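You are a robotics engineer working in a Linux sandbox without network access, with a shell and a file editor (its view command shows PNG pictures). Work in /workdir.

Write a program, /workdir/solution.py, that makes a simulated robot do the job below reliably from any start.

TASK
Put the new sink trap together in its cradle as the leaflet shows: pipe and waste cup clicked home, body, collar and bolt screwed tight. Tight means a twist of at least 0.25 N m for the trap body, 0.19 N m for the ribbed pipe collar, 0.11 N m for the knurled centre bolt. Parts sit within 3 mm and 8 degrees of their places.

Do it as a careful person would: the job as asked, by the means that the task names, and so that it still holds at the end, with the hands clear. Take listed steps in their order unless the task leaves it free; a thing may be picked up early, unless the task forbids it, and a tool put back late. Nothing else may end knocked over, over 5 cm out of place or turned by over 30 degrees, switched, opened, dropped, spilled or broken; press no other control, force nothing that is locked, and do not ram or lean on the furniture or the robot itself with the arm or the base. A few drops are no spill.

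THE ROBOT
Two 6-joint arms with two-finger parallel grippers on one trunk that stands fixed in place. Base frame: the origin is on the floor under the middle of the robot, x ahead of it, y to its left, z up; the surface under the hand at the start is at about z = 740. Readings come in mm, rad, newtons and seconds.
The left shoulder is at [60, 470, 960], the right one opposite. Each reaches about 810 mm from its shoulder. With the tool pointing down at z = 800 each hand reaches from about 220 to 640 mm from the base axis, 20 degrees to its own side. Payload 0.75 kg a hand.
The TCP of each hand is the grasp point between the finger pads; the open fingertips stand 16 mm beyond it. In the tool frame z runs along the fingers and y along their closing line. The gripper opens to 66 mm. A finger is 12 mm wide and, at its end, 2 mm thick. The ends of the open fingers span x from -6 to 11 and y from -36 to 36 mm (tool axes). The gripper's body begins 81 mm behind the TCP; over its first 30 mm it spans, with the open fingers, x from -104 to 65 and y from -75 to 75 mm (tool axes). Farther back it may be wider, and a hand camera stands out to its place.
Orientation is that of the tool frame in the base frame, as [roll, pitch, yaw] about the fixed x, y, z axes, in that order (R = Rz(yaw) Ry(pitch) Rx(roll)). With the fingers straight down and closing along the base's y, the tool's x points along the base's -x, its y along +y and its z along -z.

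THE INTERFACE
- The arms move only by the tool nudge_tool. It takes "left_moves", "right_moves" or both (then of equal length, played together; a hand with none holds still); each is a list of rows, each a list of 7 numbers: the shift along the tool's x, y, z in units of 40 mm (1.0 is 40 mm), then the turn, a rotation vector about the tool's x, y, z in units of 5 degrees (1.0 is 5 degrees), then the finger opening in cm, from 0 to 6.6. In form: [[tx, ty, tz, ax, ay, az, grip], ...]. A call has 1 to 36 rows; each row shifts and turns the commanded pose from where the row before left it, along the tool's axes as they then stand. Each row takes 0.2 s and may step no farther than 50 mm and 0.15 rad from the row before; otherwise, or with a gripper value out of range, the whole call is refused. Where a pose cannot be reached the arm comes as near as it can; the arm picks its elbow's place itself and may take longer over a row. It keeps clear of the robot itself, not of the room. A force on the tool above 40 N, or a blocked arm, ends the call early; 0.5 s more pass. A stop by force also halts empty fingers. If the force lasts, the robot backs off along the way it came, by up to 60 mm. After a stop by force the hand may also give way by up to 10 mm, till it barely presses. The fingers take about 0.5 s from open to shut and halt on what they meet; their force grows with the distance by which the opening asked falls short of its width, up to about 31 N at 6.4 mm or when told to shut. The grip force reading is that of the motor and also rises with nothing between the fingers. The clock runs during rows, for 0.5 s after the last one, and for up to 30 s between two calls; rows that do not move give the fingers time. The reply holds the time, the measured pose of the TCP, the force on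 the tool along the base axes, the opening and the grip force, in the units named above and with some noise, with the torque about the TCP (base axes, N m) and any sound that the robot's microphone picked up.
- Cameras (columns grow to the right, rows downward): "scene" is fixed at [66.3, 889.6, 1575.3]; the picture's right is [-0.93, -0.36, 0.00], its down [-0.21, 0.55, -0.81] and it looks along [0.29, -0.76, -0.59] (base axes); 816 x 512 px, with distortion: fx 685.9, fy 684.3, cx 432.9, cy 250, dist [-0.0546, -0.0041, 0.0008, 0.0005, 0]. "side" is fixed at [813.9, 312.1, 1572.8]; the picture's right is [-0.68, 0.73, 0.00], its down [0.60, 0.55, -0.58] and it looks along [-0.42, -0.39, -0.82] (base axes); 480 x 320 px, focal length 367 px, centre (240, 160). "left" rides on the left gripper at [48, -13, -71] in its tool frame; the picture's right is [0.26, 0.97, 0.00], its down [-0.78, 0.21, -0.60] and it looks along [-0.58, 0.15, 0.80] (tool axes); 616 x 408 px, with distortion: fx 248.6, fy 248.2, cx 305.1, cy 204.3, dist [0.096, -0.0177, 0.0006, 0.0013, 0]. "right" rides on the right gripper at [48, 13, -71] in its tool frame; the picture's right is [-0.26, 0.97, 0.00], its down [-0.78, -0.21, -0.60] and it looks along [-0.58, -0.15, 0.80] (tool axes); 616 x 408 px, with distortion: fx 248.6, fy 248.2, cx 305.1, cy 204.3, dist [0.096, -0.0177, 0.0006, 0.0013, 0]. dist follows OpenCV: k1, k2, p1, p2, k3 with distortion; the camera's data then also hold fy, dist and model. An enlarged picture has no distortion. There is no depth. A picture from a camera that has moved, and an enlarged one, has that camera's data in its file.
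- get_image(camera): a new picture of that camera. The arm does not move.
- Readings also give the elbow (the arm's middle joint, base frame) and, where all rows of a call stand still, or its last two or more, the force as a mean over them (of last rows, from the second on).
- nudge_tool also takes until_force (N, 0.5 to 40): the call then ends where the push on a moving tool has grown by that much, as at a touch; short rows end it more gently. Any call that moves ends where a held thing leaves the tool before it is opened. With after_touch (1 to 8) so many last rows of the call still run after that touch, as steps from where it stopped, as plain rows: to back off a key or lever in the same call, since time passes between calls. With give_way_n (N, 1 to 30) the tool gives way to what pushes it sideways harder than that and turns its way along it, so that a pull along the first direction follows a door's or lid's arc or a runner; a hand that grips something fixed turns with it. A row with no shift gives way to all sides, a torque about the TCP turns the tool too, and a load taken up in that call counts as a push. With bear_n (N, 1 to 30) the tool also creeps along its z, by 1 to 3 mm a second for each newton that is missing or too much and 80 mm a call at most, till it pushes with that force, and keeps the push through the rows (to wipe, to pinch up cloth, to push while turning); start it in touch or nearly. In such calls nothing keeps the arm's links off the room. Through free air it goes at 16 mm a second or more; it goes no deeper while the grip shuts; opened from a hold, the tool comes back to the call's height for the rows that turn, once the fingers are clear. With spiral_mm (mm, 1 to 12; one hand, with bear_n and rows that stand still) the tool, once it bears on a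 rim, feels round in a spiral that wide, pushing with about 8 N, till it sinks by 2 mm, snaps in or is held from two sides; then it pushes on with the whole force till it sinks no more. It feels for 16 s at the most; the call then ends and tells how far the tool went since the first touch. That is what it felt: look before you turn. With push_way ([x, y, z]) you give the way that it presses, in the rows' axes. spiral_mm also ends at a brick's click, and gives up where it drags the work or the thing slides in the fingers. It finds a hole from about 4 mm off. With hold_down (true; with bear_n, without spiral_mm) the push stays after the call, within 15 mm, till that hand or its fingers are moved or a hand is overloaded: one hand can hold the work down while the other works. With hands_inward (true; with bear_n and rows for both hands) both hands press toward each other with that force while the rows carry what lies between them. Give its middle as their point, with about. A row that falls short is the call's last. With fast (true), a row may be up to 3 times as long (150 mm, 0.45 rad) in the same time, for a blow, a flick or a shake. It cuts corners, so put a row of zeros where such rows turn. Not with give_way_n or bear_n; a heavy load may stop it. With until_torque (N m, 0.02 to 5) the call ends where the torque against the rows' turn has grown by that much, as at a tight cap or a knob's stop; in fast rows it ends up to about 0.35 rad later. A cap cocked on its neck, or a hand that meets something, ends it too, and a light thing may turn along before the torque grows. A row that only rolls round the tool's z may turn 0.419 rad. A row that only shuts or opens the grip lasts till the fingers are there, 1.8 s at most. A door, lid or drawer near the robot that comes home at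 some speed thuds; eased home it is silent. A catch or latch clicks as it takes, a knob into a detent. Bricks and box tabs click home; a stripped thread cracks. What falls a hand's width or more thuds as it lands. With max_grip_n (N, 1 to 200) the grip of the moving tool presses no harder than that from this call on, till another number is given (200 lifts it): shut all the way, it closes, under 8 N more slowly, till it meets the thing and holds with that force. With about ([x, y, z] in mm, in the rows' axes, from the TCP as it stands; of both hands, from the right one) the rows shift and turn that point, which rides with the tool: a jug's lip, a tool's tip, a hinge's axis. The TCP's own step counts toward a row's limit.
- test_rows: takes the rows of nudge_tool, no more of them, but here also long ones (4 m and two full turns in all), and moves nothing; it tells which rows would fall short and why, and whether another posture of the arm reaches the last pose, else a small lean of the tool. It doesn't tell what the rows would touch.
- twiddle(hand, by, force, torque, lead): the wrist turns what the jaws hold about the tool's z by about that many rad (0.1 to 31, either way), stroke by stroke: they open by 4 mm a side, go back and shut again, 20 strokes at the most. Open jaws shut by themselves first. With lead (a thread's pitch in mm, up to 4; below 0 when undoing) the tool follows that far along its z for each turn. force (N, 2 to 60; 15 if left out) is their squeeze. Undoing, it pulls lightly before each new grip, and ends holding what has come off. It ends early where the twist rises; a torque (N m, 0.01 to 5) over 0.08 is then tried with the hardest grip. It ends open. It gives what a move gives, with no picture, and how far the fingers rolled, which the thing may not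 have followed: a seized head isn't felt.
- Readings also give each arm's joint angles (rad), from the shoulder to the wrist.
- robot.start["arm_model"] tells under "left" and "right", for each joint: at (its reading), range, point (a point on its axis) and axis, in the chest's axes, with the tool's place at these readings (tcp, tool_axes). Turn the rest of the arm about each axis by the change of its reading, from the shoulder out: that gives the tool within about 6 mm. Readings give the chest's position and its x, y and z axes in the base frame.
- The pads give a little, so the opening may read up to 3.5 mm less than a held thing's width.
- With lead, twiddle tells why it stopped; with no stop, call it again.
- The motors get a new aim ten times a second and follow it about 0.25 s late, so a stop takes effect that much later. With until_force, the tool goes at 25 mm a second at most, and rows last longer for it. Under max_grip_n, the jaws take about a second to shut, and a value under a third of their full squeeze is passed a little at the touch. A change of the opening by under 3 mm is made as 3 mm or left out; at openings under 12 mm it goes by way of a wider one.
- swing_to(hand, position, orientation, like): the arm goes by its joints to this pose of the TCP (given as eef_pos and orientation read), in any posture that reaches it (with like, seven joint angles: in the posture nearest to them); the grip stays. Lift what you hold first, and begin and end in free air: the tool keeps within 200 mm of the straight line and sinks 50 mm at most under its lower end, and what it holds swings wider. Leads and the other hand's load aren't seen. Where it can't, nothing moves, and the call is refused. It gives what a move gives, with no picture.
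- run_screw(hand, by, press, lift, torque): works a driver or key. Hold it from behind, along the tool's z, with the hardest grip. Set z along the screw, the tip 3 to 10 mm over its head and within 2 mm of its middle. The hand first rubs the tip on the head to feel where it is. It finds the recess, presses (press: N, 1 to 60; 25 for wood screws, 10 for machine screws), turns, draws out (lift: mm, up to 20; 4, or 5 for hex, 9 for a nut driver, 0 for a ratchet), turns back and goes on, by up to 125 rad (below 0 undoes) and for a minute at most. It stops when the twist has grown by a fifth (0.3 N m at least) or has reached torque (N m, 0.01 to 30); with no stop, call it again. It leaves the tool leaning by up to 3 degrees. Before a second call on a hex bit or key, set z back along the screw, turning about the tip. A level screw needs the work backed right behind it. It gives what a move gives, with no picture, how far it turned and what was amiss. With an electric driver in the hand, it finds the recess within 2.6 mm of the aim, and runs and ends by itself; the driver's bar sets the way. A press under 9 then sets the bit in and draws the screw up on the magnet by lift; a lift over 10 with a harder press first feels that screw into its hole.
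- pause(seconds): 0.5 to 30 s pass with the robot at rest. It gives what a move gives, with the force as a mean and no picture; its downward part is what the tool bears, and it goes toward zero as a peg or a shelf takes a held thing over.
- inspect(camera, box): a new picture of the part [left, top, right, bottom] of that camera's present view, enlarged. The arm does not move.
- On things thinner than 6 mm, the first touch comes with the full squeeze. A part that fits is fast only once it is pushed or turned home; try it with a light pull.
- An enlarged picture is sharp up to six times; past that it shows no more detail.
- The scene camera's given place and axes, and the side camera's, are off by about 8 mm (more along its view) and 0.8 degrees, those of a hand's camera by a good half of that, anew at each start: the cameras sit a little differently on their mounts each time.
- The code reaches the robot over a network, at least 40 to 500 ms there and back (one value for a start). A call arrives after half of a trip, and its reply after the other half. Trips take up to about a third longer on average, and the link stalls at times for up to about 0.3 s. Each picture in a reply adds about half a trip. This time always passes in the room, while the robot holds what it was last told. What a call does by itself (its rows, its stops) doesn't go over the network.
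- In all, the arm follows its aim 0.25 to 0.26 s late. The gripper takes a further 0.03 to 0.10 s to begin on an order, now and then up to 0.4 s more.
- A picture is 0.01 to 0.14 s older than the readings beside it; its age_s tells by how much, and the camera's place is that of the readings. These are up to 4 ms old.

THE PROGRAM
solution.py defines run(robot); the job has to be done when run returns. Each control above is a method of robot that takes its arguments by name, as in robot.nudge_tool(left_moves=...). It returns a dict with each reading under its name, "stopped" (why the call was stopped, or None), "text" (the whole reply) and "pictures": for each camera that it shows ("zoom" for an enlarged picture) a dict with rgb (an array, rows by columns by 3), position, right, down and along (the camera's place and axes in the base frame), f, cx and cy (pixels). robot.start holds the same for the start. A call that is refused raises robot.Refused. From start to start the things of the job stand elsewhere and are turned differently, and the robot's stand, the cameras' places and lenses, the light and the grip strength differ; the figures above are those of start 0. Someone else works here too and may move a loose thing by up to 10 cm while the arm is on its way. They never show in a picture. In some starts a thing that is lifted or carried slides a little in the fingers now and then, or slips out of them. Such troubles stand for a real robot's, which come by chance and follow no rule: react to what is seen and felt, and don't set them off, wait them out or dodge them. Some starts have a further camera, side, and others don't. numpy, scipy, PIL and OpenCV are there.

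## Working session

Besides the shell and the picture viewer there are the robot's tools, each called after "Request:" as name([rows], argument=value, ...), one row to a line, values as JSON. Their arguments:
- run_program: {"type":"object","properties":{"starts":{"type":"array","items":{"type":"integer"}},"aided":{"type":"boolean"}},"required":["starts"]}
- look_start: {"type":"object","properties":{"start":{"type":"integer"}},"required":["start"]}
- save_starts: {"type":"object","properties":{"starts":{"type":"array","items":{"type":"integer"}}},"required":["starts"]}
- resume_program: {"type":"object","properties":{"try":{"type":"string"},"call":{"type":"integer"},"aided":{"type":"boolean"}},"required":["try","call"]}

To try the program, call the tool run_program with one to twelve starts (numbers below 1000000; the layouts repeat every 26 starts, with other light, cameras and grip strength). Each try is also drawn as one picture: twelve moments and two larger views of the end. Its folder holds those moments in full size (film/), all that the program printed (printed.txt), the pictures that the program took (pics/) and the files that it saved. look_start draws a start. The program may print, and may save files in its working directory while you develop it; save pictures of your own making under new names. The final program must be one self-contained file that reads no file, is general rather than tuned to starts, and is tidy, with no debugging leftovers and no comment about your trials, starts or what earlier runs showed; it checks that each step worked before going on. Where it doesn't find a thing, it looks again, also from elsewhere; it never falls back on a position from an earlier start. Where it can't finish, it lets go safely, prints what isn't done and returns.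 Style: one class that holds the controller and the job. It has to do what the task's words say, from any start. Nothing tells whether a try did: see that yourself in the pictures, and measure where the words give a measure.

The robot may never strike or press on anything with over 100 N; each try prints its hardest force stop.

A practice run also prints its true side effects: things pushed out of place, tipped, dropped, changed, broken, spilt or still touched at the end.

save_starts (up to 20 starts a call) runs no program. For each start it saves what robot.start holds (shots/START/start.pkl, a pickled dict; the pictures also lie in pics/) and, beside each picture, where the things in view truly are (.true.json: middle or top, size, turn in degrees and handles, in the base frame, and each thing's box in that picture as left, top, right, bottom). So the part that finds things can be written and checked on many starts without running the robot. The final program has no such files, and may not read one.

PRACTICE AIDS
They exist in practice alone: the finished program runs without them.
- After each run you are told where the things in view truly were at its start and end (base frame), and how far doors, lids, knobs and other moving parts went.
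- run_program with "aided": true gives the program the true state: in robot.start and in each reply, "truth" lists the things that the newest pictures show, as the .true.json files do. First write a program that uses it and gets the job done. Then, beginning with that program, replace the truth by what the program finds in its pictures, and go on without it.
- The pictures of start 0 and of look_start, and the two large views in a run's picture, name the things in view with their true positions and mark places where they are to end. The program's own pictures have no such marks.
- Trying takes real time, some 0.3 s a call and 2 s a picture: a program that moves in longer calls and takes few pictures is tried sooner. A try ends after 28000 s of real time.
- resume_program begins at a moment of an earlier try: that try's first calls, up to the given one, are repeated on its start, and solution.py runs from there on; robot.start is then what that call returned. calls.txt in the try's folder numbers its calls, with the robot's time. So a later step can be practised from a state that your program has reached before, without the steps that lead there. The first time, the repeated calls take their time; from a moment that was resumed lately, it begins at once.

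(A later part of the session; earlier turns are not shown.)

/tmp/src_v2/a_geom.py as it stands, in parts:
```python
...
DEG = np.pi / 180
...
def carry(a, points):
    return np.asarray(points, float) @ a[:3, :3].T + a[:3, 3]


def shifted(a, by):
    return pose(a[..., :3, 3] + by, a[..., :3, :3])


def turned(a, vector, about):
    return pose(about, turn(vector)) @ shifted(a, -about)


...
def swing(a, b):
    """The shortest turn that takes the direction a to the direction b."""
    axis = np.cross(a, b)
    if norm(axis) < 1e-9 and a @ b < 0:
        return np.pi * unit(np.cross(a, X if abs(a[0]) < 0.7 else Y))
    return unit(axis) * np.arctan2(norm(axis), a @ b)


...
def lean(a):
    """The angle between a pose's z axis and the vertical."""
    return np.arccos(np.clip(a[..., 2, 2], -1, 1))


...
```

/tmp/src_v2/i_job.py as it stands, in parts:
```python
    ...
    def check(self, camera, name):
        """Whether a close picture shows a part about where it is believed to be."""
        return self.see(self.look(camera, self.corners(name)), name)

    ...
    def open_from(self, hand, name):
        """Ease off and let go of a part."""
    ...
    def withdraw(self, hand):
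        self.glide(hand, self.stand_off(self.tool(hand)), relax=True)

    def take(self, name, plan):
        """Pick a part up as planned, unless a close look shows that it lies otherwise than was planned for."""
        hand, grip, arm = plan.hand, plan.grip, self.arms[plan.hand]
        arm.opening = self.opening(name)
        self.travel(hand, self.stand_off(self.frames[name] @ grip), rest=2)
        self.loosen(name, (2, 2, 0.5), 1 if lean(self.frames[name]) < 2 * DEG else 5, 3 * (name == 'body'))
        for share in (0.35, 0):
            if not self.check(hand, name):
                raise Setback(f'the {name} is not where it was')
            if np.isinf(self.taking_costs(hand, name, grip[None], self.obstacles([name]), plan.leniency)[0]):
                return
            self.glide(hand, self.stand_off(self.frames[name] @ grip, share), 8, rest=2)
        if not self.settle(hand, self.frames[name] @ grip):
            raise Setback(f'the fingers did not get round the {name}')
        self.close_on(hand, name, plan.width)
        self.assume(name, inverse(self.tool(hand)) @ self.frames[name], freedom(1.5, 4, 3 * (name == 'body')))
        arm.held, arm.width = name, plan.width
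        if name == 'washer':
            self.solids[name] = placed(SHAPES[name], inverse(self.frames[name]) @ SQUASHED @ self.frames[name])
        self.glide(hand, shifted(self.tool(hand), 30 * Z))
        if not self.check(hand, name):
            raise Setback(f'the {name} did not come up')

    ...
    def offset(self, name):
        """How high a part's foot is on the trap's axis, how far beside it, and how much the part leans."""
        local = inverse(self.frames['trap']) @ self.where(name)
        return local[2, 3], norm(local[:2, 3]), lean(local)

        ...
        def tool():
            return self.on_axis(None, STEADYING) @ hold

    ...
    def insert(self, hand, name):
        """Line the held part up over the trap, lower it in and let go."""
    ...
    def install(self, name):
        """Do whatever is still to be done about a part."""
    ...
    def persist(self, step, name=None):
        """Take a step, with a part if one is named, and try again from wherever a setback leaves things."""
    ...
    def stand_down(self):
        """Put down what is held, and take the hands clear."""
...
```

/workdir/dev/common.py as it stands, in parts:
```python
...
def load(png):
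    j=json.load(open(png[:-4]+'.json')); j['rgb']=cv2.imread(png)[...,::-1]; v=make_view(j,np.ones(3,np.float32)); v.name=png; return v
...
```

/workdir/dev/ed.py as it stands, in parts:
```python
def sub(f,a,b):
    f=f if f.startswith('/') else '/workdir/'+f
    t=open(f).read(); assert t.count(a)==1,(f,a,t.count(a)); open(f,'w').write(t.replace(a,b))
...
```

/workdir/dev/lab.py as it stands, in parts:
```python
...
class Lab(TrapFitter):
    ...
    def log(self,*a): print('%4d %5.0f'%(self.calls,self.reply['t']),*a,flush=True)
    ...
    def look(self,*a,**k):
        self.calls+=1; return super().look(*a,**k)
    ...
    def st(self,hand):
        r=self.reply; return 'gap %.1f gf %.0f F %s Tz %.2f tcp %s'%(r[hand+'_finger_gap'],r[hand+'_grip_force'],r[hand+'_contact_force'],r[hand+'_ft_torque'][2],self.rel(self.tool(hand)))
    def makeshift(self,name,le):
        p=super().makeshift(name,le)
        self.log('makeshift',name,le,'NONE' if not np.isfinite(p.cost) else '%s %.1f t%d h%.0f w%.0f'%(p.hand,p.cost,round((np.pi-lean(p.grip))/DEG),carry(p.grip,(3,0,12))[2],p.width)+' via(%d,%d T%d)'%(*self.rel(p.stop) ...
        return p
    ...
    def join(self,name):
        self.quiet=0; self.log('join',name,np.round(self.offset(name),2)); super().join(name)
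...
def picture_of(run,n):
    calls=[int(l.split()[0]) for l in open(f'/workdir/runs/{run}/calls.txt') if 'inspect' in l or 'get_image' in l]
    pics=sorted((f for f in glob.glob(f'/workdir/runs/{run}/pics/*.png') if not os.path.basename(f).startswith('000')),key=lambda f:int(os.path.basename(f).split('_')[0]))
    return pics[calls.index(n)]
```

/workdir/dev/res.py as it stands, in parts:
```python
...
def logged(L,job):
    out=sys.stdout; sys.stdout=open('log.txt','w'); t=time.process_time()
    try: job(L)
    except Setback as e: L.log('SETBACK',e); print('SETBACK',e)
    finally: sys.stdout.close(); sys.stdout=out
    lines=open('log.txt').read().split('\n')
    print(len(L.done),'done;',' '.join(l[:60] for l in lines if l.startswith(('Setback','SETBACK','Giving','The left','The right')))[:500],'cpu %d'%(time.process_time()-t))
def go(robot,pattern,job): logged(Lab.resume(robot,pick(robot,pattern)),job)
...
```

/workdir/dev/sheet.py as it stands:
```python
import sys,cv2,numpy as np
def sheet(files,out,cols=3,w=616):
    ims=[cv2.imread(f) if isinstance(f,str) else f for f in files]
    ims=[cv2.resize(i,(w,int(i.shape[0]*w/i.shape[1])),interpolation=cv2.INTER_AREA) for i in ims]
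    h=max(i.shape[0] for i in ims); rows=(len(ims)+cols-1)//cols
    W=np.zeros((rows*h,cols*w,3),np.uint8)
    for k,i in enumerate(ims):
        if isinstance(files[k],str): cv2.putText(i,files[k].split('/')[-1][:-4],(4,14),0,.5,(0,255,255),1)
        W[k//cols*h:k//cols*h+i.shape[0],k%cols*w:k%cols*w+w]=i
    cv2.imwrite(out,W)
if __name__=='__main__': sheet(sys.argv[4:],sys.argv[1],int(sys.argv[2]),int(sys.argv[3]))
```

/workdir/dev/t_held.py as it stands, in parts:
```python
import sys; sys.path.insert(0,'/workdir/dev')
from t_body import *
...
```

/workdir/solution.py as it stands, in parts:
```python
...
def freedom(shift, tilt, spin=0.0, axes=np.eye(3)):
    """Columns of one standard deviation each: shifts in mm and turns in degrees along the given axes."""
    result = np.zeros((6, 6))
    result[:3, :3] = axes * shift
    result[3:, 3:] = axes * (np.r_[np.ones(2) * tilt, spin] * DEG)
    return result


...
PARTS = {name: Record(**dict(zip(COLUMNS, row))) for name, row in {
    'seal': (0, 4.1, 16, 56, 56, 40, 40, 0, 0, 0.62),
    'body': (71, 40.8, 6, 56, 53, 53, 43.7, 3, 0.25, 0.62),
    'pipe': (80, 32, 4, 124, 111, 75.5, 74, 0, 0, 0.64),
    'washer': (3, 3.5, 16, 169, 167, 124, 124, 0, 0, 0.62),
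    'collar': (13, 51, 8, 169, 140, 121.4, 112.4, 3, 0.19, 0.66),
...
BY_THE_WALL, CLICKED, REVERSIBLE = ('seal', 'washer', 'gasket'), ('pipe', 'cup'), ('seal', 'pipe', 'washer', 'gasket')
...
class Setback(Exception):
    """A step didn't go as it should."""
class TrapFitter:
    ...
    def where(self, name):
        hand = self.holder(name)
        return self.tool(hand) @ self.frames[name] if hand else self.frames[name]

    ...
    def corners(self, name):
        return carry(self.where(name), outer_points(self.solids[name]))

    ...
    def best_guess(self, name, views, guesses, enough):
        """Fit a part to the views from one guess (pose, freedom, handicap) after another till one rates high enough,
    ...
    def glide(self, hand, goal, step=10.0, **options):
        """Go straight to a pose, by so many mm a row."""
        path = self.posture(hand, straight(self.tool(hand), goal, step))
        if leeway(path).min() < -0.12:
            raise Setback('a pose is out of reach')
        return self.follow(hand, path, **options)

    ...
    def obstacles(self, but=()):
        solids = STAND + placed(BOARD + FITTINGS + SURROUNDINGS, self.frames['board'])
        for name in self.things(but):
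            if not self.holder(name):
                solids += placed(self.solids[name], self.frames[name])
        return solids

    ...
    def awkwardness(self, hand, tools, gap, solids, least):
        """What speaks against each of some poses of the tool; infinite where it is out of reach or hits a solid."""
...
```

Request:
run_program(starts=[220,214,211,227,228,213])

```text
start 220: the program ran to its end; ended at 1357 s after 890 calls; force stops 0; side effects: none; picture: runs/081_start220/film.png
truly, at the start (base frame, mm): red bowl seal middle [400.0, 235.0, 761.0], turned -90.0 degrees; blue pipe washer middle [535.0, 255.0, 762.0], turned -90.0 degrees; black waste gasket middle [395.0, -80.0, 761.0], turned -90.0 degrees; waste flange middle [448.0, -241.0, 757.0], turned 159.0 degrees; domed stopper middle [536.0, -105.0, 761.0], turned 113.0 degrees; trap body middle [377.0, 125.0, 790.0], turned 24.0 degrees; tail pipe middle [626.0, 109.0, 797.0], turned -86.0 degrees; ribbed pipe collar middle [308.0, 327.0, 760.0], turned -10.0 degrees; waste cup middle [316.0, -53.0, 773.0], turned -70.0 degrees; knurled centre bolt middle [623.0, 208.0, 770.0], turned -83.0 degrees; trap bowl middle [525.0, 95.0, 778.0], turned -90.0 degrees; teal trap board middle [480.0, 95.0, 755.0], turned -90.0 degrees
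truly, at the end (base frame, mm): red bowl seal middle [525.0, 95.0, 792.0], turned -36.0 degrees; blue pipe washer middle [525.0, 96.0, 877.0], turned -124.0 degrees; black waste gasket middle [525.0, 96.0, 948.0], turned -56.0 degrees; waste flange middle [525.0, 96.0, 945.0], turned 94.0 degrees; domed stopper middle [525.0, 96.0, 966.0], turned 91.0 degrees; trap body middle [524.0, 81.0, 834.0], turned -92.0 degrees; tail pipe middle [525.0, 96.0, 872.0], turned -85.0 degrees; ribbed pipe collar middle [525.0, 96.0, 874.0], turned -140.0 degrees; waste cup middle [525.0, 96.0, 925.0], turned -56.0 degrees; knurled centre bolt middle [525.0, 96.0, 947.0], turned -115.0 degrees
The trap is put together.

start 214: the program ran to its end; ended at 1692 s after 1031 calls; force stops 0; side effects: none; picture: runs/081_start214/film.png
truly, at the start (base frame, mm): red bowl seal middle [400.0, 35.0, 761.0], turned -90.0 degrees; blue pipe washer middle [535.0, 55.0, 762.0], turned -90.0 degrees; black waste gasket middle [395.0, -280.0, 761.0], turned -90.0 degrees; waste flange middle [457.0, -378.0, 757.0], turned -105.0 degrees; domed stopper middle [613.0, -106.0, 761.0], turned 39.0 degrees; trap body middle [425.0, 311.0, 766.0], turned 47.0 degrees; tail pipe middle [598.0, 119.0, 797.0], turned 172.0 degrees; ribbed pipe collar middle [341.0, -94.0, 761.0], turned 21.0 degrees; waste cup middle [384.0, -208.0, 773.0], turned 91.0 degrees; knurled centre bolt middle [615.0, -240.0, 770.0], turned 1.0 degrees; trap bowl middle [525.0, -105.0, 778.0], turned -90.0 degrees; teal trap board middle [480.0, -105.0, 755.0], turned -90.0 degrees
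truly, at the end (base frame, mm): red bowl seal middle [525.0, -104.0, 792.0], turned -44.0 degrees; blue pipe washer middle [525.0, -104.0, 877.0], turned -131.0 degrees; black waste gasket middle [525.0, -105.0, 948.0], turned -178.0 degrees; waste flange middle [525.0, -104.0, 945.0], turned -52.0 degrees; domed stopper middle [525.0, -104.0, 966.0], turned 18.0 degrees; trap body middle [525.0, -119.0, 834.0], turned -91.0 degrees; tail pipe middle [525.0, -105.0, 872.0], turned 97.0 degrees; ribbed pipe collar middle [525.0, -105.0, 874.0], turned -14.0 degrees; waste cup middle [525.0, -105.0, 925.0], turned 9.0 degrees; knurled centre bolt middle [525.0, -105.0, 947.0], turned -37.0 degrees
Setback: the stopper did not come up.
Setback: the seal is not on its way to its seat.
Setback: the seal is not on its way to its seat.
Setback: there is no way to take the body.
Setback: there is no way to take the body.
Setback: there is no way to take the body.
Setback: the arm was stopped on its way.
The trap is put together.

start 211: the program ran to its end; ended at 684 s after 412 calls; force stops 0; side effects: trap bowl tipped; picture: runs/081_start211/film.png
truly, at the start (base frame, mm): red bowl seal middle [400.0, 135.0, 761.0], turned -90.0 degrees; blue pipe washer middle [535.0, 155.0, 762.0], turned -90.0 degrees; black waste gasket middle [395.0, -180.0, 761.0], turned -90.0 degrees; waste flange middle [511.0, -244.0, 757.0], turned -7.0 degrees; domed stopper middle [593.0, -302.0, 761.0], turned 28.0 degrees; trap body middle [463.0, 331.0, 790.0], turned 76.0 degrees; tail pipe middle [564.0, 322.0, 797.0], turned -147.0 degrees; ribbed pipe collar middle [306.0, -230.0, 759.0], turned 129.0 degrees; waste cup middle [418.0, -274.0,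 773.0], turned 117.0 degrees; knurled centre bolt middle [616.0, -15.0, 770.0], turned 104.0 degrees; trap bowl middle [525.0, -5.0, 778.0], turned -90.0 degrees; teal trap board middle [480.0, -5.0, 755.0], turned -90.0 degrees
truly, at the end (base frame, mm): red bowl seal middle [585.0, -31.0, 793.0], turned -179.0 degrees; blue pipe washer middle [513.0, 3.0, 770.0], turned -124.0 degrees; black waste gasket middle [395.0, -180.0, 761.0], turned -90.0 degrees; waste flange middle [511.0, -244.0, 757.0], turned -7.0 degrees; domed stopper middle [593.0, -302.0, 761.0], turned 28.0 degrees; trap body middle [606.0, -67.0, 777.0], turned -135.0 degrees; tail pipe middle [644.0, -80.0, 770.0], turned -116.0 degrees; ribbed pipe collar middle [305.0, -230.0, 759.0], turned 129.0 degrees; waste cup middle [418.0, -274.0, 773.0], turned 117.0 degrees; knurled centre bolt middle [698.0, -13.0, 749.0], turned 95.0 degrees
Setback: the washer is not on its way to its seat.
Setback: the washer did not come up.
Setback: the washer is not on its way to its seat.
Giving up: the washer could not be dealt with.
Not done: washer, collar, cup, gasket, flange, bolt, stopper.

start 227: the program ran to its end; ended at 1506 s after 985 calls; force stops 0; side effects: none; picture: runs/081_start227/film.png
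truly, at the start (base frame, mm): red bowl seal middle [400.0, 235.0, 761.0], turned -90.0 degrees; blue pipe washer middle [535.0, 255.0, 762.0], turned -90.0 degrees; black waste gasket middle [395.0, -80.0, 761.0], turned -90.0 degrees; waste flange middle [403.0, -216.0, 757.0], turned -170.0 degrees; domed stopper middle [622.0, -101.0, 761.0], turned -76.0 degrees; trap body middle [336.0, 340.0, 790.0], turned -1.0 degrees; tail pipe middle [586.0, 130.0, 797.0], turned 6.0 degrees; ribbed pipe collar middle [426.0, 78.0, 761.0], turned -117.0 degrees; waste cup middle [520.0, -234.0, 773.0], turned 167.0 degrees; knurled centre bolt middle [576.0, 45.0, 770.0], turned 98.0 degrees; teal trap board middle [480.0, 95.0, 755.0], turned -90.0 degrees; trap bowl middle [525.0, 95.0, 778.0], turned -90.0 degrees
truly, at the end (base frame, mm): red bowl seal middle [526.0, 95.0, 792.0], turned -25.0 degrees; blue pipe washer middle [526.0, 95.0, 877.0], turned -54.0 degrees; black waste gasket middle [526.0, 96.0, 948.0], turned -59.0 degrees; waste flange middle [525.0, 96.0, 945.0], turned 129.0 degrees; domed stopper middle [525.0, 96.0, 966.0], turned -83.0 degrees; trap body middle [525.0, 81.0, 834.0], turned -91.0 degrees; tail pipe middle [525.0, 96.0, 872.0], turned -9.0 degrees; ribbed pipe collar middle [525.0, 96.0, 874.0], turned -108.0 degrees; waste cup middle [525.0, 96.0, 925.0], turned 120.0 degrees; knurled centre bolt middle [525.0, 96.0, 947.0], turned 79.0 degrees
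Setback: the seal is not on its way to its seat.
Setback: the fingers did not close on the seal.
Setback: the fingers did not close on the washer.
The trap is put together.

start 228: the program ran to its end; ended at 1861 s after 1009 calls; force stops 0; side effects: none; picture: runs/081_start228/film.png
truly, at the start (base frame, mm): red bowl seal middle [400.0, 185.0, 761.0], turned -90.0 degrees; blue pipe washer middle [535.0, 205.0, 762.0], turned -90.0 degrees; black waste gasket middle [395.0, -130.0, 761.0], turned -90.0 degrees; waste flange middle [427.0, -265.0, 757.0], turned 96.0 degrees; domed stopper middle [535.0, -168.0, 761.0], turned -74.0 degrees; trap body middle [331.0, 301.0, 790.0], turned -93.0 degrees; tail pipe middle [589.0, 203.0, 797.0], turned -70.0 degrees; ribbed pipe collar middle [478.0, 357.0, 761.0], turned -99.0 degrees; waste cup middle [440.0, -8.0, 773.0], turned -52.0 degrees; knurled centre bolt middle [598.0, 16.0, 770.0], turned -48.0 degrees; trap bowl middle [525.0, 45.0, 778.0], turned -90.0 degrees; teal trap board middle [480.0, 45.0, 755.0], turned -90.0 degrees
truly, at the end (base frame, mm): red bowl seal middle [525.0, 45.0, 792.0], turned -31.0 degrees; blue pipe washer middle [525.0, 46.0, 877.0], turned -138.0 degrees; black waste gasket middle [525.0, 45.0, 948.0], turned -170.0 degrees; waste flange middle [525.0, 46.0, 945.0], turned 173.0 degrees; domed stopper middle [525.0, 45.0, 966.0], turned -104.0 degrees; trap body middle [524.0, 31.0, 834.0], turned -92.0 degrees; tail pipe middle [525.0, 45.0, 872.0], turned -105.0 degrees; ribbed pipe collar middle [525.0, 45.0, 874.0], turned -168.0 degrees; waste cup middle [525.0, 45.0, 925.0], turned -67.0 degrees; knurled centre bolt middle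 [525.0, 45.0, 947.0], turned -137.0 degrees
The trap is put together.

start 213: the program ran to its end; ended at 1814 s after 1018 calls; force stops 0; side effects: none; picture: runs/081_start213/film.png
truly, at the start (base frame, mm): red bowl seal middle [400.0, 135.0, 761.0], turned -90.0 degrees; blue pipe washer middle [535.0, 155.0, 762.0], turned -90.0 degrees; black waste gasket middle [395.0, -180.0, 761.0], turned -90.0 degrees; waste flange middle [449.0, -327.0, 757.0], turned 100.0 degrees; domed stopper middle [593.0, -338.0, 761.0], turned -47.0 degrees; trap body middle [358.0, 286.0, 790.0], turned 111.0 degrees; tail pipe middle [592.0, 34.0, 797.0], turned 131.0 degrees; ribbed pipe collar middle [504.0, -195.0, 761.0], turned -96.0 degrees; waste cup middle [331.0, -9.0, 773.0], turned -83.0 degrees; knurled centre bolt middle [614.0, -220.0, 770.0], turned -16.0 degrees; teal trap board middle [480.0, -5.0, 755.0], turned -90.0 degrees; trap bowl middle [525.0, -5.0, 778.0], turned -90.0 degrees
truly, at the end (base frame, mm): red bowl seal middle [524.0, -5.0, 792.0], turned -37.0 degrees; blue pipe washer middle [525.0, -5.0, 877.0], turned -68.0 degrees; black waste gasket middle [525.0, -5.0, 948.0], turned -157.0 degrees; waste flange middle [525.0, -4.0, 945.0], turned -171.0 degrees; domed stopper middle [525.0, -5.0, 966.0], turned 28.0 degrees; trap body middle [524.0, -19.0, 834.0], turned -92.0 degrees; tail pipe middle [525.0, -5.0, 872.0], turned 132.0 degrees; ribbed pipe collar middle [525.0, -5.0, 874.0], turned -121.0 degrees; waste cup middle [525.0, -5.0, 925.0], turned -54.0 degrees; knurled centre bolt middle [525.0, -5.0, 947.0], turned 50.0 degrees
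Setback: the arm was stopped on its way.
The trap is put together.
```

```bash
cd /workdir/runs/081_start211; cat printed.txt; ls film; wc -l calls.txt; ls pics/*.png | wc -l; awk '{printf "%s:%s:%s ", $1,$2,substr($4,1,3)} NR%12==0{print ""}' calls.txt | sed -n '23,36p'
```

```text
Setback: the washer is not on its way to its seat.
Setback: the washer did not come up.
Setback: the washer is not on its way to its seat.
Giving up: the washer could not be dealt with.
Not done: washer, collar, cup, gasket, flange, bolt, stopper.
00_0s.png
01_23s.png
02_81s.png
03_106s.png
04_134s.png
05_171s.png
06_231s.png
07_288s.png
08_359s.png
09_443s.png
10_579s.png
11_684s.png
412 calls.txt
126
265:448.3:nud 266:449.7:nud 267:451.4:nud 268:451.6:ins 269:457.3:nud 270:459.3:nud 271:459.4:ins 272:459.9:ins 273:462.2:nud 274:462.3:ins 275:463.4:nud 276:464.3:nud 
277:465.2:nud 278:466.1:nud 279:467.1:nud 280:469.4:nud 281:469.6:ins 282:469.9:ins 283:474.5:nud 284:480.1:nud 285:480.2:ins 286:480.6:ins 287:486.6:nud 288:486.8:ins 
289:488.8:nud 290:489.0:ins 291:490.8:nud 292:491.7:nud 293:492.6:nud 294:493.6:nud 295:495.0:nud 296:496.7:nud 297:496.9:ins 298:499.1:nud 299:499.3:ins 300:502.3:nud 
301:507.9:nud 302:508.0:ins 303:508.7:ins 304:510.9:nud 305:511.0:ins 306:512.3:nud 307:513.2:nud 308:514.0:nud 309:514.9:nud 310:515.8:nud 311:516.7:nud 312:517.6:nud 
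313:518.5:nud 314:519.4:nud 315:520.2:nud 316:521.1:nud 317:522.2:nud 318:524.5:nud 319:524.7:ins 320:525.1:ins 321:534.8:nud 322:540.3:nud 323:540.5:ins 324:541.0:ins 
325:549.5:nud 326:549.6:ins 327:559.3:nud 328:559.5:ins 329:562.0:nud 330:562.2:ins 331:562.5:get 332:564.9:nud 333:565.0:ins 334:567.9:nud 335:568.1:ins 336:570.5:nud 
337:570.7:ins 338:571.0:get 339:573.2:nud 340:573.4:ins 341:576.4:nud 342:576.6:ins 343:579.1:nud 344:579.3:ins 345:579.5:get 346:581.9:nud 347:582.0:ins 348:585.0:nud 
349:585.1:ins 350:587.6:nud 351:587.7:ins 352:588.0:get 353:590.3:nud 354:590.4:ins 355:599.6:nud 356:599.8:ins 357:602.2:nud 358:602.4:ins 359:602.6:get 360:604.9:nud 
361:605.1:ins 362:608.0:nud 363:608.1:ins 364:610.7:nud 365:610.8:ins 366:611.1:get 367:613.3:nud 368:613.5:ins 369:616.3:nud 370:616.4:ins 371:619.0:nud 372:619.1:ins 
373:619.4:get 374:621.8:nud 375:621.9:ins 376:625.0:nud 377:625.1:ins 378:627.7:nud 379:627.9:ins 380:628.1:get 381:630.4:nud 382:630.6:ins 383:640.9:nud 384:641.0:ins 
385:643.4:nud 386:643.6:ins 387:643.8:get 388:646.2:nud 389:646.3:ins 390:649.1:nud 391:649.3:ins 392:651.6:nud 393:651.8:ins 394:652.0:get 395:654.3:nud 396:654.5:ins 
397:658.2:nud 398:658.4:ins 399:661.4:nud 400:661.5:ins 401:661.8:get 402:664.5:nud 403:664.6:ins 404:667.5:nud 405:667.7:ins 406:670.1:nud 407:670.2:ins 408:670.5:get 
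409:672.8:nud 410:673.0:ins 411:681.3:nud 412:683.9:nud 
```

View /workdir/runs/081_start211/film.png

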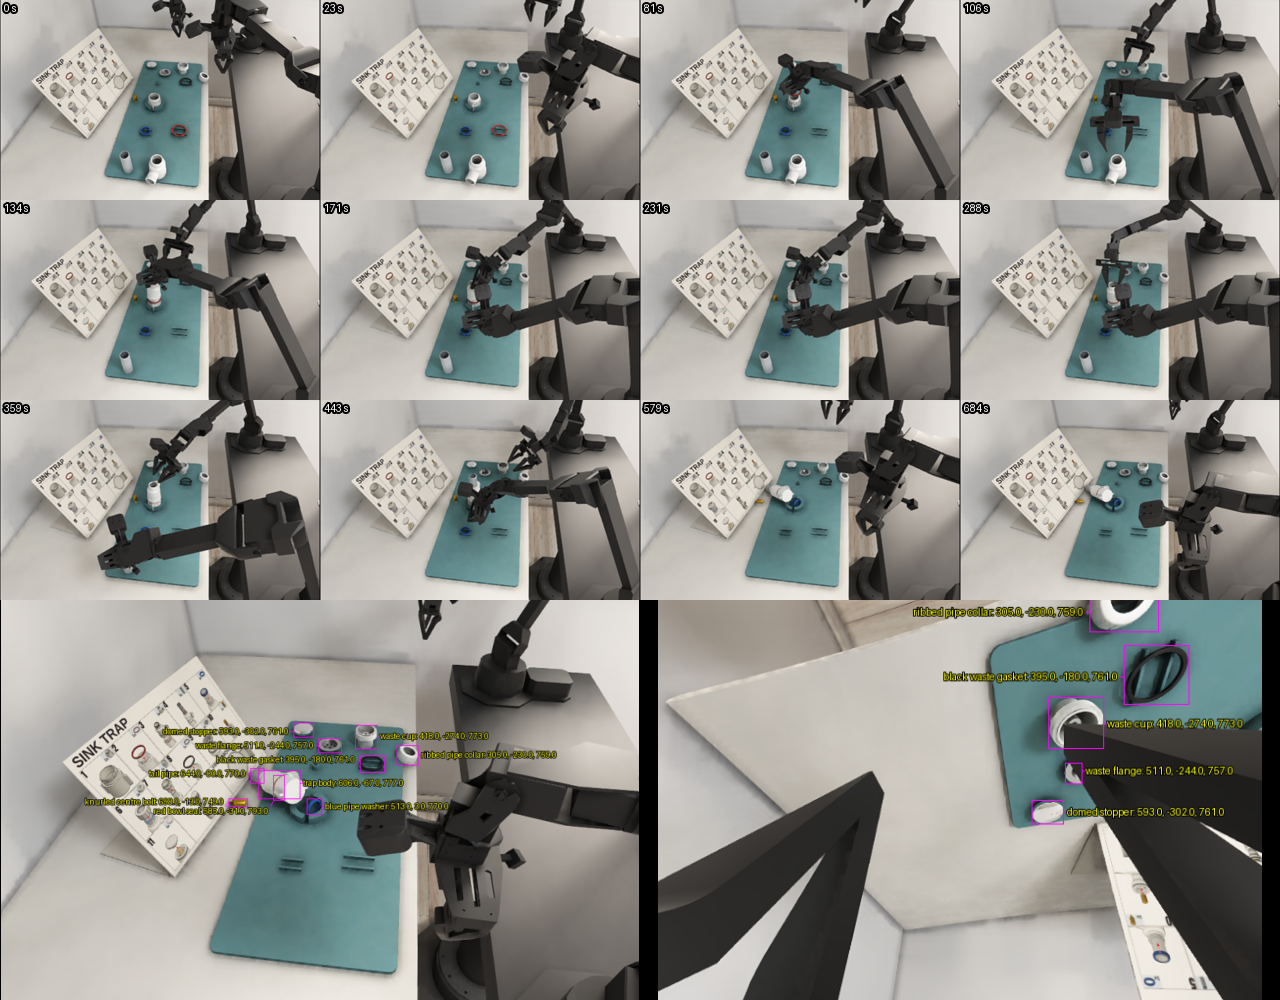

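```bash
cd /workdir && python - <<'EOF'
import sys; sys.path.insert(0,'dev')
from lab import *
cs=[268,271,272,274,281,282,285,286,288,290,297,299,302,303,305,319,320,323]
fs=[picture_of('081_start211',c) for c in cs]; print(list(zip(cs,[os.path.basename(f) for f in fs])))
os.system('python dev/sheet.py /tmp/s.jpg 5 1600 '+' '.join(fs))
EOF
```

```text
[(268, '306_zoom.png'), (271, '309_zoom.png'), (272, '310_zoom.png'), (274, '312_zoom.png'), (281, '320_zoom.png'), (282, '321_zoom.png'), (285, '324_zoom.png'), (286, '325_zoom.png'), (288, '327_zoom.png'), (290, '329_zoom.png'), (297, '337_zoom.png'), (299, '339_zoom.png'), (302, '342_zoom.png'), (303, '343_zoom.png'), (305, '345_zoom.png'), (319, '360_zoom.png'), (320, '361_zoom.png'), (323, '364_zoom.png')]
```

View /tmp/s.jpg

```text
read_image /tmp/s.jpg failed: ret.returncode=1, ret.stderr=b'convert: the picture is 8000x4268 pixels; each side may be at most 4096\n'
```

```bash
cd /workdir && python dev/sheet.py /tmp/s.jpg 5 340 $(for n in 306 309 310 312 320 321 324 325 327 329 337 339 342 343 345 360 361 364; do echo runs/081_start211/pics/${n}_zoom.png; done)
```

```text
(no output)
```

View /tmp/s.jpg

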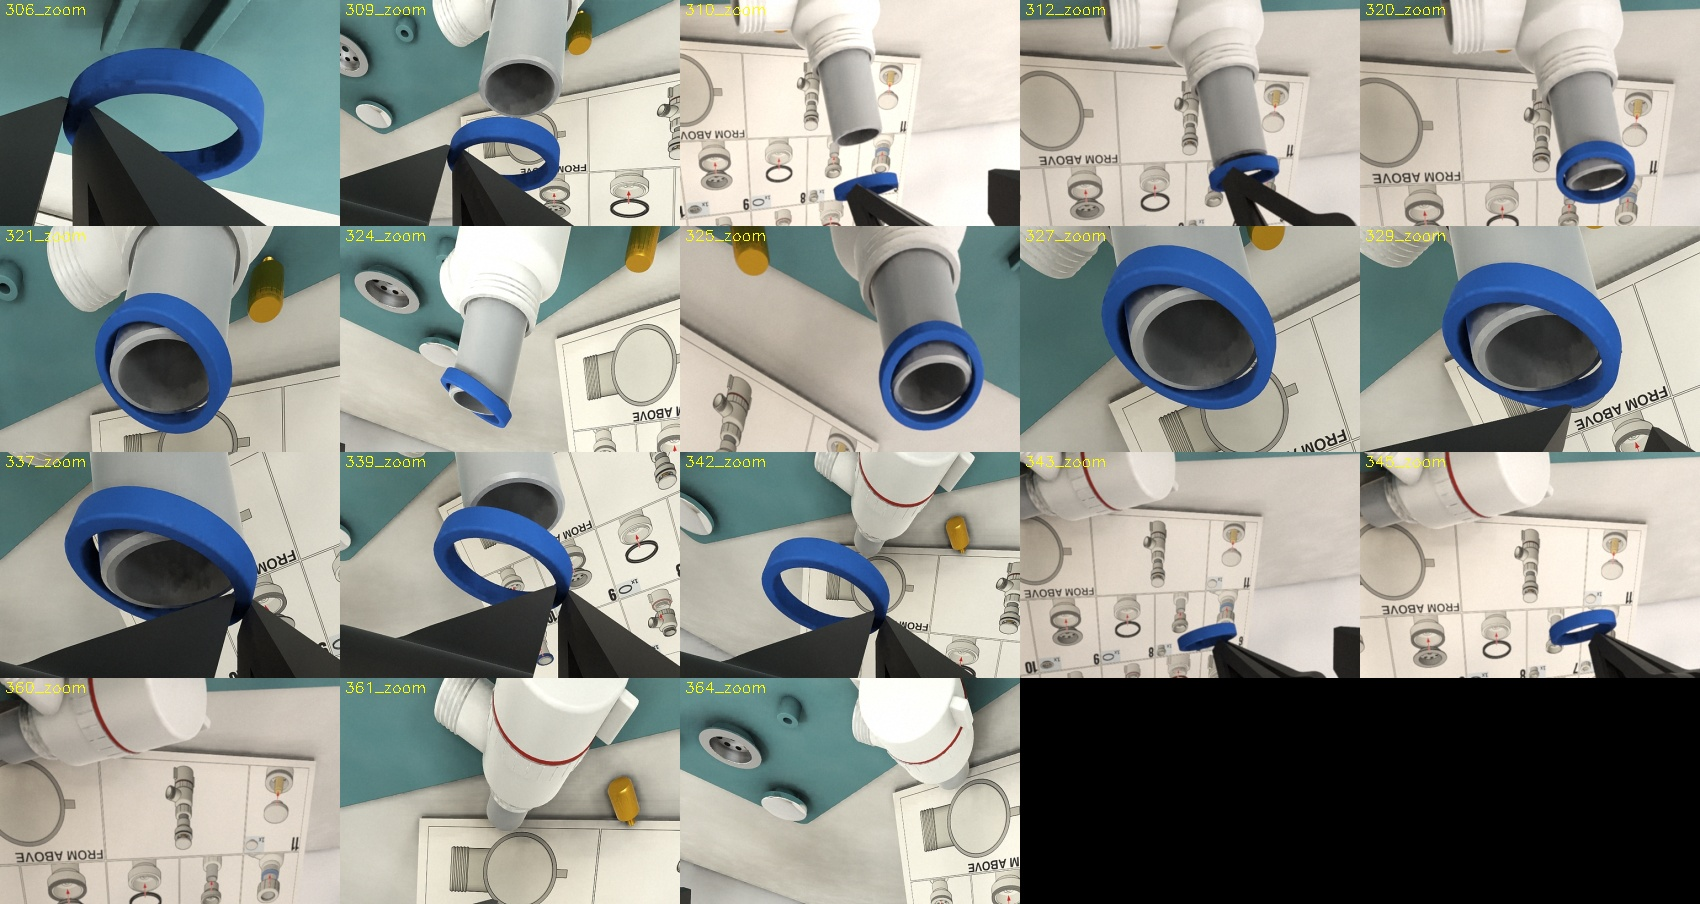

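```bash
cd /workdir && python - <<'EOF'
import json,glob,re,os
for n in (321,329,337,339): print(n,json.load(open(f'runs/081_start211/pics/{n}_zoom.json'))['position'])
import collections
for name in ('washer','seal'):
    C=collections.Counter()
    for f in sorted(glob.glob('runs/0[67]*/log.txt')):
        t=open(f).read()
        if '===== '+name not in t: continue
        k=t.count(f'the {name} is not on its way'); tm=len(re.findall(f'tamp {name}',t))
        C[(min(k,3),tm)]+=1
        if k and name=='washer': print(f,k,tm)
    print(name,C)
EOF
python dev/sheet.py /tmp/s.jpg 3 560 $(for n in 312 320 324 329 337 339; do echo runs/081_start211/pics/${n}_zoom.png; done)
```

```text
321 [437.1, 43.0, 1009.1]
329 [438.9, 29.2, 981.2]
337 [445.4, 26.8, 991.5]
339 [445.4, 27.3, 1031.5]
runs/068_start131/log.txt 1 0
runs/068_start135/log.txt 1 0
runs/070_start138/log.txt 1 0
runs/074_start172/log.txt 1 1
washer Counter({(0, 0): 18, (0, 1): 8, (1, 0): 3, (0, 2): 1, (1, 1): 1})
seal Counter({(0, 0): 21, (0, 1): 5, (1, 0): 2, (1, 3): 1, (2, 0): 1, (1, 1): 1})
```

View /tmp/s.jpg

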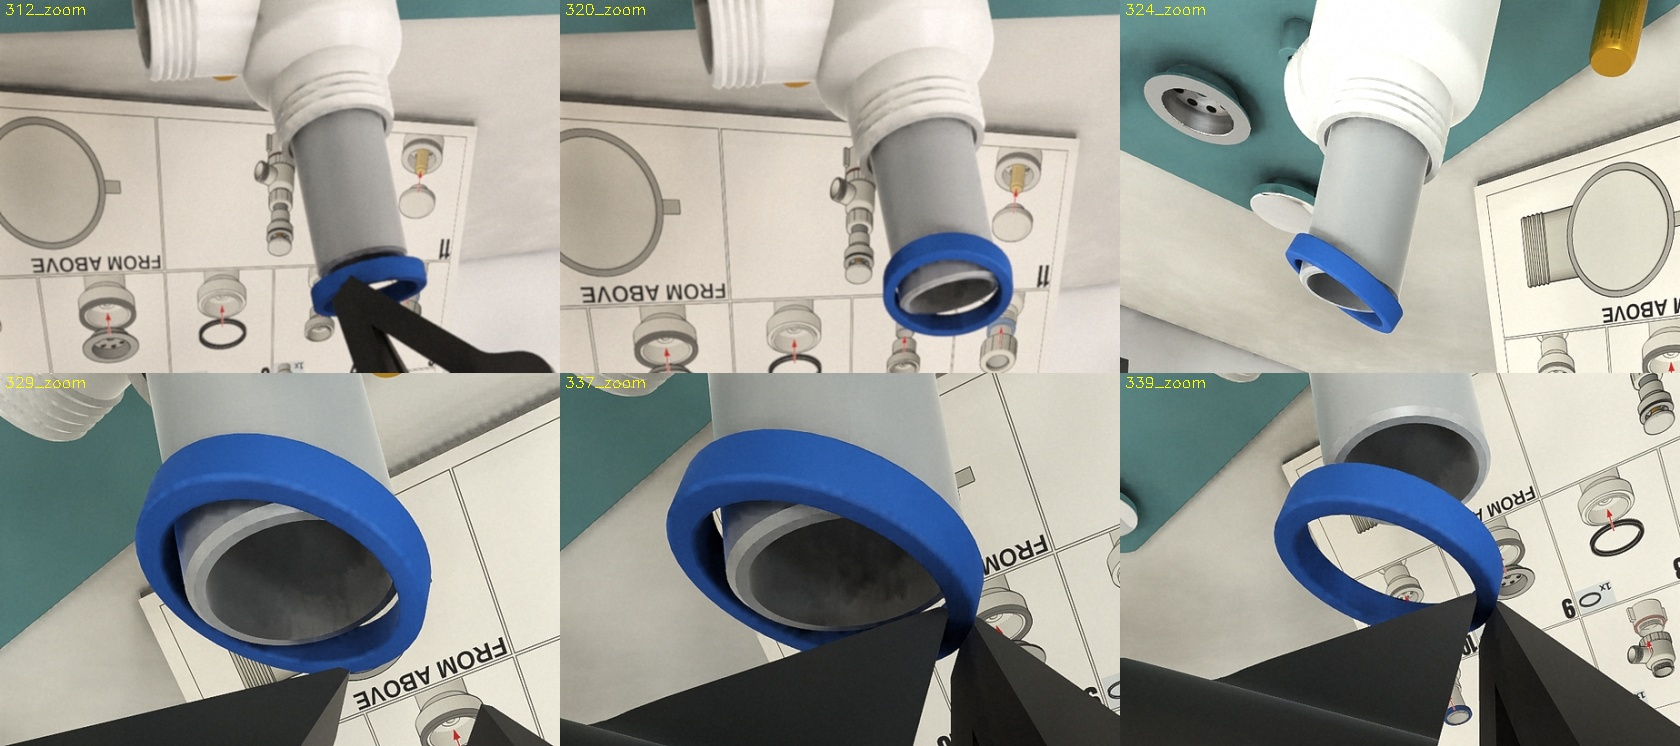

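```bash
cd /workdir && grep -n -A5 "^def swing\|^def turned\|^def straight" src/a_geom.py && python - <<'EOF'
import sys; sys.path.insert(0,'/workdir/dev')
from ed import *
sub('src/i_job.py','''    def take(self, name, plan):''','''    def rise_of_trap(self, camera):
        """How far a camera shows the trap to have come up out of its cradle."""
        standing, doubt = self.frames['trap'], self.doubt.copy()
        guesses = [(shifted(standing, height * Z), freedom((1, 1, 2.5), 1), 0.003 * height) for height in (0, 6, 12)]
        self.best_guess('trap', [self.look(camera, self.corners('trap'))], guesses, 1)
        found, self.frames['trap'], self.doubt = self.frames['trap'], standing, doubt
        return found[2, 3] - standing[2, 3]

    def work_loose(self, hand, name):
        """Ease a gripped part a little way off the trap; a ring is turned level meanwhile, as it wedges when askew.
        If the trap comes up too, it is lowered again and the part is let go."""
        start, levelling = self.tool(hand), swing(self.where(name)[:3, 2], Z) * (name in BY_THE_WALL)
        tools = shifted(np.array([turned(start, share * levelling, carry(start, (3, 0, 16)))
                                  for share in (1, 0.6, 0.3, 0)]), 12 * Z)
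        costs = self.awkwardness(hand, tools[:-1], PARTS[name].width, self.obstacles(), -2)
        self.glide(hand, tools[np.append(np.isfinite(costs), True).argmax()], 3, rest=2)
        if self.rise_of_trap(hand) > 3.5:
            self.glide(hand, start, 3, rest=2)
            self.open_from(hand, name)
            self.withdraw(hand)
            raise Setback(f'the {name} is wedged on the trap')

    def take(self, name, plan):''')
sub('src/i_job.py','''        self.glide(hand, shifted(self.tool(hand), 30 * Z))
        if not self.check(hand, name):
            raise Setback(f'the {name} did not come up')''','''        if self.offset(name)[1] < 30:
            self.work_loose(hand, name)
        self.glide(hand, shifted(self.tool(hand), 30 * Z))
        if not self.check(hand, name):
            raise Setback(f'the {name} did not come up')''')
sub('dev/lab.py',"    def makeshift(self","""    def rise_of_trap(self,c):
        r=super().rise_of_trap(c); self.log('  RISE %.1f'%r,'lean now %.0f'%(lean(self.where(self.arms[c].held))/DEG)); return r
    def work_loose(self,hand,name):
        self.log('  loose',name,np.round(self.offset(name),2),self.st(hand)); super().work_loose(hand,name)
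    def makeshift(self""")
EOF
cat > dev/x_hang.py <<'EOF'
import sys; sys.path.insert(0,'/workdir/dev')
from res import *
class Hang(Lab):
    off=None; left={'seal':4,'washer':8}
    def lower(self,hand,point,goal,gate):
        return super().lower(hand,point,goal+(0 if self.off is None else self.off),gate)
    def insert(self,hand,name):
        self.off=None
        if self.left.get(name,0)>0:
            self.left[name]-=1; a=self.random.uniform(0,7); self.off=(2.6 if name=='washer' else 3.0)*np.array([np.cos(a),np.sin(a),0]); self.log('OFFSET',self.off)
        try: super().insert(hand,name)
        finally: self.off=None
def job(L):
    L.left=dict(L.left); L.persist(L.take_stock)
    for name in ('seal','body','pipe','washer'):
        L.persist(lambda:L.install(name),name)
    L.stand_down()
def run(robot): logged(Hang(robot),job)
EOF
cp dev/x_hang.py solution.py; grep -n '.\{121,\}' src/*.py
```

```text
55:def turned(a, vector, about):
56-    return pose(about, turn(vector)) @ shifted(a, -about)
57-
58-
59-def norm(v):
60-    return np.sqrt((np.asarray(v) ** 2).sum(-1))
--
71:def swing(a, b):
72-    """The shortest turn that takes the direction a to the direction b."""
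73-    axis = np.cross(a, b)
74-    if norm(axis) < 1e-9 and a @ b < 0:
75-        return np.pi * unit(np.cross(a, X if abs(a[0]) < 0.7 else Y))
76-    return unit(axis) * np.arctan2(norm(axis), a @ b)
--
93:def straight(a, b, step):
94-    """Poses on the straight way from a to b, a step (mm) or a quarter of as many degrees apart."""
95-    change = difference(a, b)
96-    count = int(max(norm(change[:3]), norm(change[3:]) / DEG * 4) / step) + 1
97-    share = np.arange(1, count + 1)[:, None] / count
98-    return pose(a[:3, 3] + share * change[:3], turn(share * change[3:]) @ a[:3, :3])
```

Request:
run_program(starts=[211,172,131])

```text
start 211: the program ran to its end; ended at 481 s after 285 calls; force stops 0; side effects: none; picture: runs/082_start211/film.png
truly, at the start (base frame, mm): red bowl seal middle [400.0, 135.0, 761.0], turned -90.0 degrees; blue pipe washer middle [535.0, 155.0, 762.0], turned -90.0 degrees; black waste gasket middle [395.0, -180.0, 761.0], turned -90.0 degrees; waste flange middle [511.0, -244.0, 757.0], turned -7.0 degrees; domed stopper middle [593.0, -302.0, 761.0], turned 28.0 degrees; trap body middle [463.0, 331.0, 790.0], turned 76.0 degrees; tail pipe middle [564.0, 322.0, 797.0], turned -147.0 degrees; ribbed pipe collar middle [306.0, -230.0, 759.0], turned 129.0 degrees; waste cup middle [418.0, -274.0, 773.0], turned 117.0 degrees; knurled centre bolt middle [616.0, -15.0, 770.0], turned 104.0 degrees; trap bowl middle [525.0, -5.0, 778.0], turned -90.0 degrees; teal trap board middle [480.0, -5.0, 755.0], turned -90.0 degrees
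truly, at the end (base frame, mm): red bowl seal middle [526.0, -5.0, 792.0], turned -25.0 degrees; blue pipe washer middle [525.0, -4.0, 877.0], turned -133.0 degrees; black waste gasket middle [395.0, -180.0, 761.0], turned -90.0 degrees; waste flange middle [511.0, -244.0, 757.0], turned -7.0 degrees; domed stopper middle [593.0, -302.0, 761.0], turned 28.0 degrees; trap body middle [526.0, -19.0, 834.0], turned -89.0 degrees; tail pipe middle [525.0, -5.0, 872.0], turned -131.0 degrees; ribbed pipe collar middle [305.0, -230.0, 759.0], turned 129.0 degrees; waste cup middle [418.0, -274.0, 773.0], turned 117.0 degrees; knurled centre bolt middle [616.0, -15.0, 770.0], turned 104.0 degrees
4 done;  cpu 51

start 172: the program ran to its end; ended at 665 s after 372 calls; force stops 0; side effects: none; picture: runs/082_start172/film.png
truly, at the start (base frame, mm): red bowl seal middle [400.0, 135.0, 761.0], turned -90.0 degrees; blue pipe washer middle [535.0, 155.0, 762.0], turned -90.0 degrees; black waste gasket middle [395.0, -180.0, 761.0], turned -90.0 degrees; waste flange middle [349.0, -276.0, 757.0], turned -177.0 degrees; domed stopper middle [585.0, -175.0, 761.0], turned 153.0 degrees; trap body middle [453.0, 239.0, 790.0], turned 106.0 degrees; tail pipe middle [562.0, 89.0, 797.0], turned -163.0 degrees; ribbed pipe collar middle [322.0, 113.0, 761.0], turned -48.0 degrees; waste cup middle [353.0, -22.0, 773.0], turned 68.0 degrees; knurled centre bolt middle [583.0, -101.0, 770.0], turned -169.0 degrees; teal trap board middle [480.0, -5.0, 755.0], turned -90.0 degrees; trap bowl middle [525.0, -5.0, 778.0], turned -90.0 degrees
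truly, at the end (base frame, mm): red bowl seal middle [526.0, -5.0, 792.0], turned 3.0 degrees; blue pipe washer middle [526.0, -4.0, 877.0], turned -127.0 degrees; black waste gasket middle [395.0, -180.0, 761.0], turned -90.0 degrees; waste flange middle [349.0, -276.0, 757.0], turned -177.0 degrees; domed stopper middle [585.0, -175.0, 761.0], turned 153.0 degrees; trap body middle [526.0, -19.0, 834.0], turned -90.0 degrees; tail pipe middle [525.0, -5.0, 872.0], turned -150.0 degrees; ribbed pipe collar middle [322.0, 113.0, 761.0], turned -48.0 degrees; waste cup middle [353.0, -22.0, 773.0], turned 68.0 degrees; knurled centre bolt middle [583.0, -101.0, 770.0], turned -169.0 degrees
4 done; Setback: the seal is not on its way to its seat. cpu 61

start 131: the program ran to its end; ended at 540 s after 348 calls; force stops 0; side effects: none; picture: runs/082_start131/film.png
truly, at the start (base frame, mm): red bowl seal middle [400.0, 185.0, 761.0], turned -90.0 degrees; blue pipe washer middle [535.0, 205.0, 762.0], turned -90.0 degrees; black waste gasket middle [395.0, -130.0, 761.0], turned -90.0 degrees; waste flange middle [453.0, -320.0, 756.0], turned -138.0 degrees; domed stopper middle [584.0, -226.0, 761.0], turned 141.0 degrees; trap body middle [512.0, 308.0, 790.0], turned 124.0 degrees; tail pipe middle [621.0, 219.0, 797.0], turned 36.0 degrees; ribbed pipe collar middle [492.0, -49.0, 761.0], turned -54.0 degrees; waste cup middle [339.0, -9.0, 773.0], turned 148.0 degrees; knurled centre bolt middle [604.0, -26.0, 770.0], turned 41.0 degrees; teal trap board middle [480.0, 45.0, 755.0], turned -90.0 degrees; trap bowl middle [525.0, 45.0, 778.0], turned -90.0 degrees
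truly, at the end (base frame, mm): red bowl seal middle [526.0, 46.0, 792.0], turned -24.0 degrees; blue pipe washer middle [525.0, 46.0, 877.0], turned -141.0 degrees; black waste gasket middle [395.0, -130.0, 761.0], turned -90.0 degrees; waste flange middle [453.0, -320.0, 755.0], turned -138.0 degrees; domed stopper middle [584.0, -226.0, 761.0], turned 141.0 degrees; trap body middle [525.0, 31.0, 834.0], turned -92.0 degrees; tail pipe middle [525.0, 45.0, 872.0], turned 14.0 degrees; ribbed pipe collar middle [492.0, -49.0, 761.0], turned -54.0 degrees; waste cup middle [339.0, -9.0, 773.0], turned 148.0 degrees; knurled centre bolt middle [604.0, -26.0, 770.0], turned 41.0 degrees
4 done; Setback: the seal is not on its way to its seat. cpu 53
```

```bash
cd /workdir && for s in 211 172 131; do echo "== $s"; grep "OFFSET\|RISE\|loose\|open .* \(washer\|seal\) at\|tamp\|join \(seal\|washer\)\|Setback" runs/082_start$s/log.txt | cut -c1-110; done
```

```text
== 211
  39    73 OFFSET [-0.75 -2.9   0.  ]
  52    95   open left seal at [-1.5 -3.8 58.2] gap 2.6 gf 33 F [-2.3, 0.9, 0.0] Tz -0.05 tcp [13.3 18.7 75.4]
  57   100 join seal [39.99  0.9   0.01]
 267   444 OFFSET [ 2.52 -0.64  0.  ]
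 278   466   open left washer at [  2.4  -0.9 167.7] gap 3.4 gf 3 F [1.1, -2.2, 0.8] Tz -0.03 tcp [-12.8 -10.5
 283   470 join washer [124.12   0.67   0.01]
== 172
  39    79 OFFSET [-0.75 -2.9   0.  ]
  50   100   open left seal at [-1.  -3.8 57.5] gap 2.9 gf 28 F [-4.3, 5.0, 0.8] Tz 0.00 tcp [-24.1 -18.1  75.
Setback: the seal is not on its way to its seat.
  66   130   loose seal [51.04  2.8   0.39] gap 2.7 gf 28 F [2.3, 3.1, 1.8] Tz -0.03 tcp [-2.9 15.3 77.9]
  68   134   RISE 0.4 lean now 9
  70   137 OFFSET [-0.94  2.85  0.  ]
  81   153   open right seal at [-1.1  2.5 56.5] gap 2.6 gf 28 F [2.0, 1.3, 1.2] Tz 0.02 tcp [-24.1  17.3  74.
  86   158 join seal [39.97  0.95  0.  ]
 317   579 OFFSET [2.26 1.29 0.  ]
 347   625   open left washer at [  1.6   0.6 167.7] gap 3.1 gf 3 F [3.8, -5.4, 2.0] Tz -0.02 tcp [-14.2  -9.2
 352   630 tamp washer [162.69   0.28   0.29]
 370   653 join washer [124.45   0.07   0.01]
== 131
  69   117 OFFSET [-0.75 -2.9   0.  ]
  82   137   open left seal at [-1.4 -3.7 56.1] gap 2.9 gf 33 F [1.3, -1.1, 3.3] Tz 0.04 tcp [14.5 19.6 74.7]
Setback: the seal is not on its way to its seat.
  97   166   loose seal [50.75  2.7   0.39] gap 3.1 gf 33 F [-0.9, 1.0, 2.9] Tz -0.01 tcp [13.8 11.3 77.6]
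  99   173   RISE 0.2 lean now 0
 101   175 OFFSET [-0.94  2.85  0.  ]
 111   188   open left seal at [-0.6  1.6 57.5] gap 3.0 gf 33 F [-2.4, 0.9, 1.0] Tz 0.02 tcp [ 9.6 25.9 75.4]
 116   192 join seal [40.02  0.99  0.  ]
 314   495 OFFSET [2.49 0.74 0.  ]
 341   524   open left washer at [  1.3  -0.4 167.5] gap 3.2 gf 4 F [3.4, -4.9, 2.5] Tz 0.01 tcp [-12.4 -10.8 
 346   529 join washer [124.02   0.45   0.  ]
```

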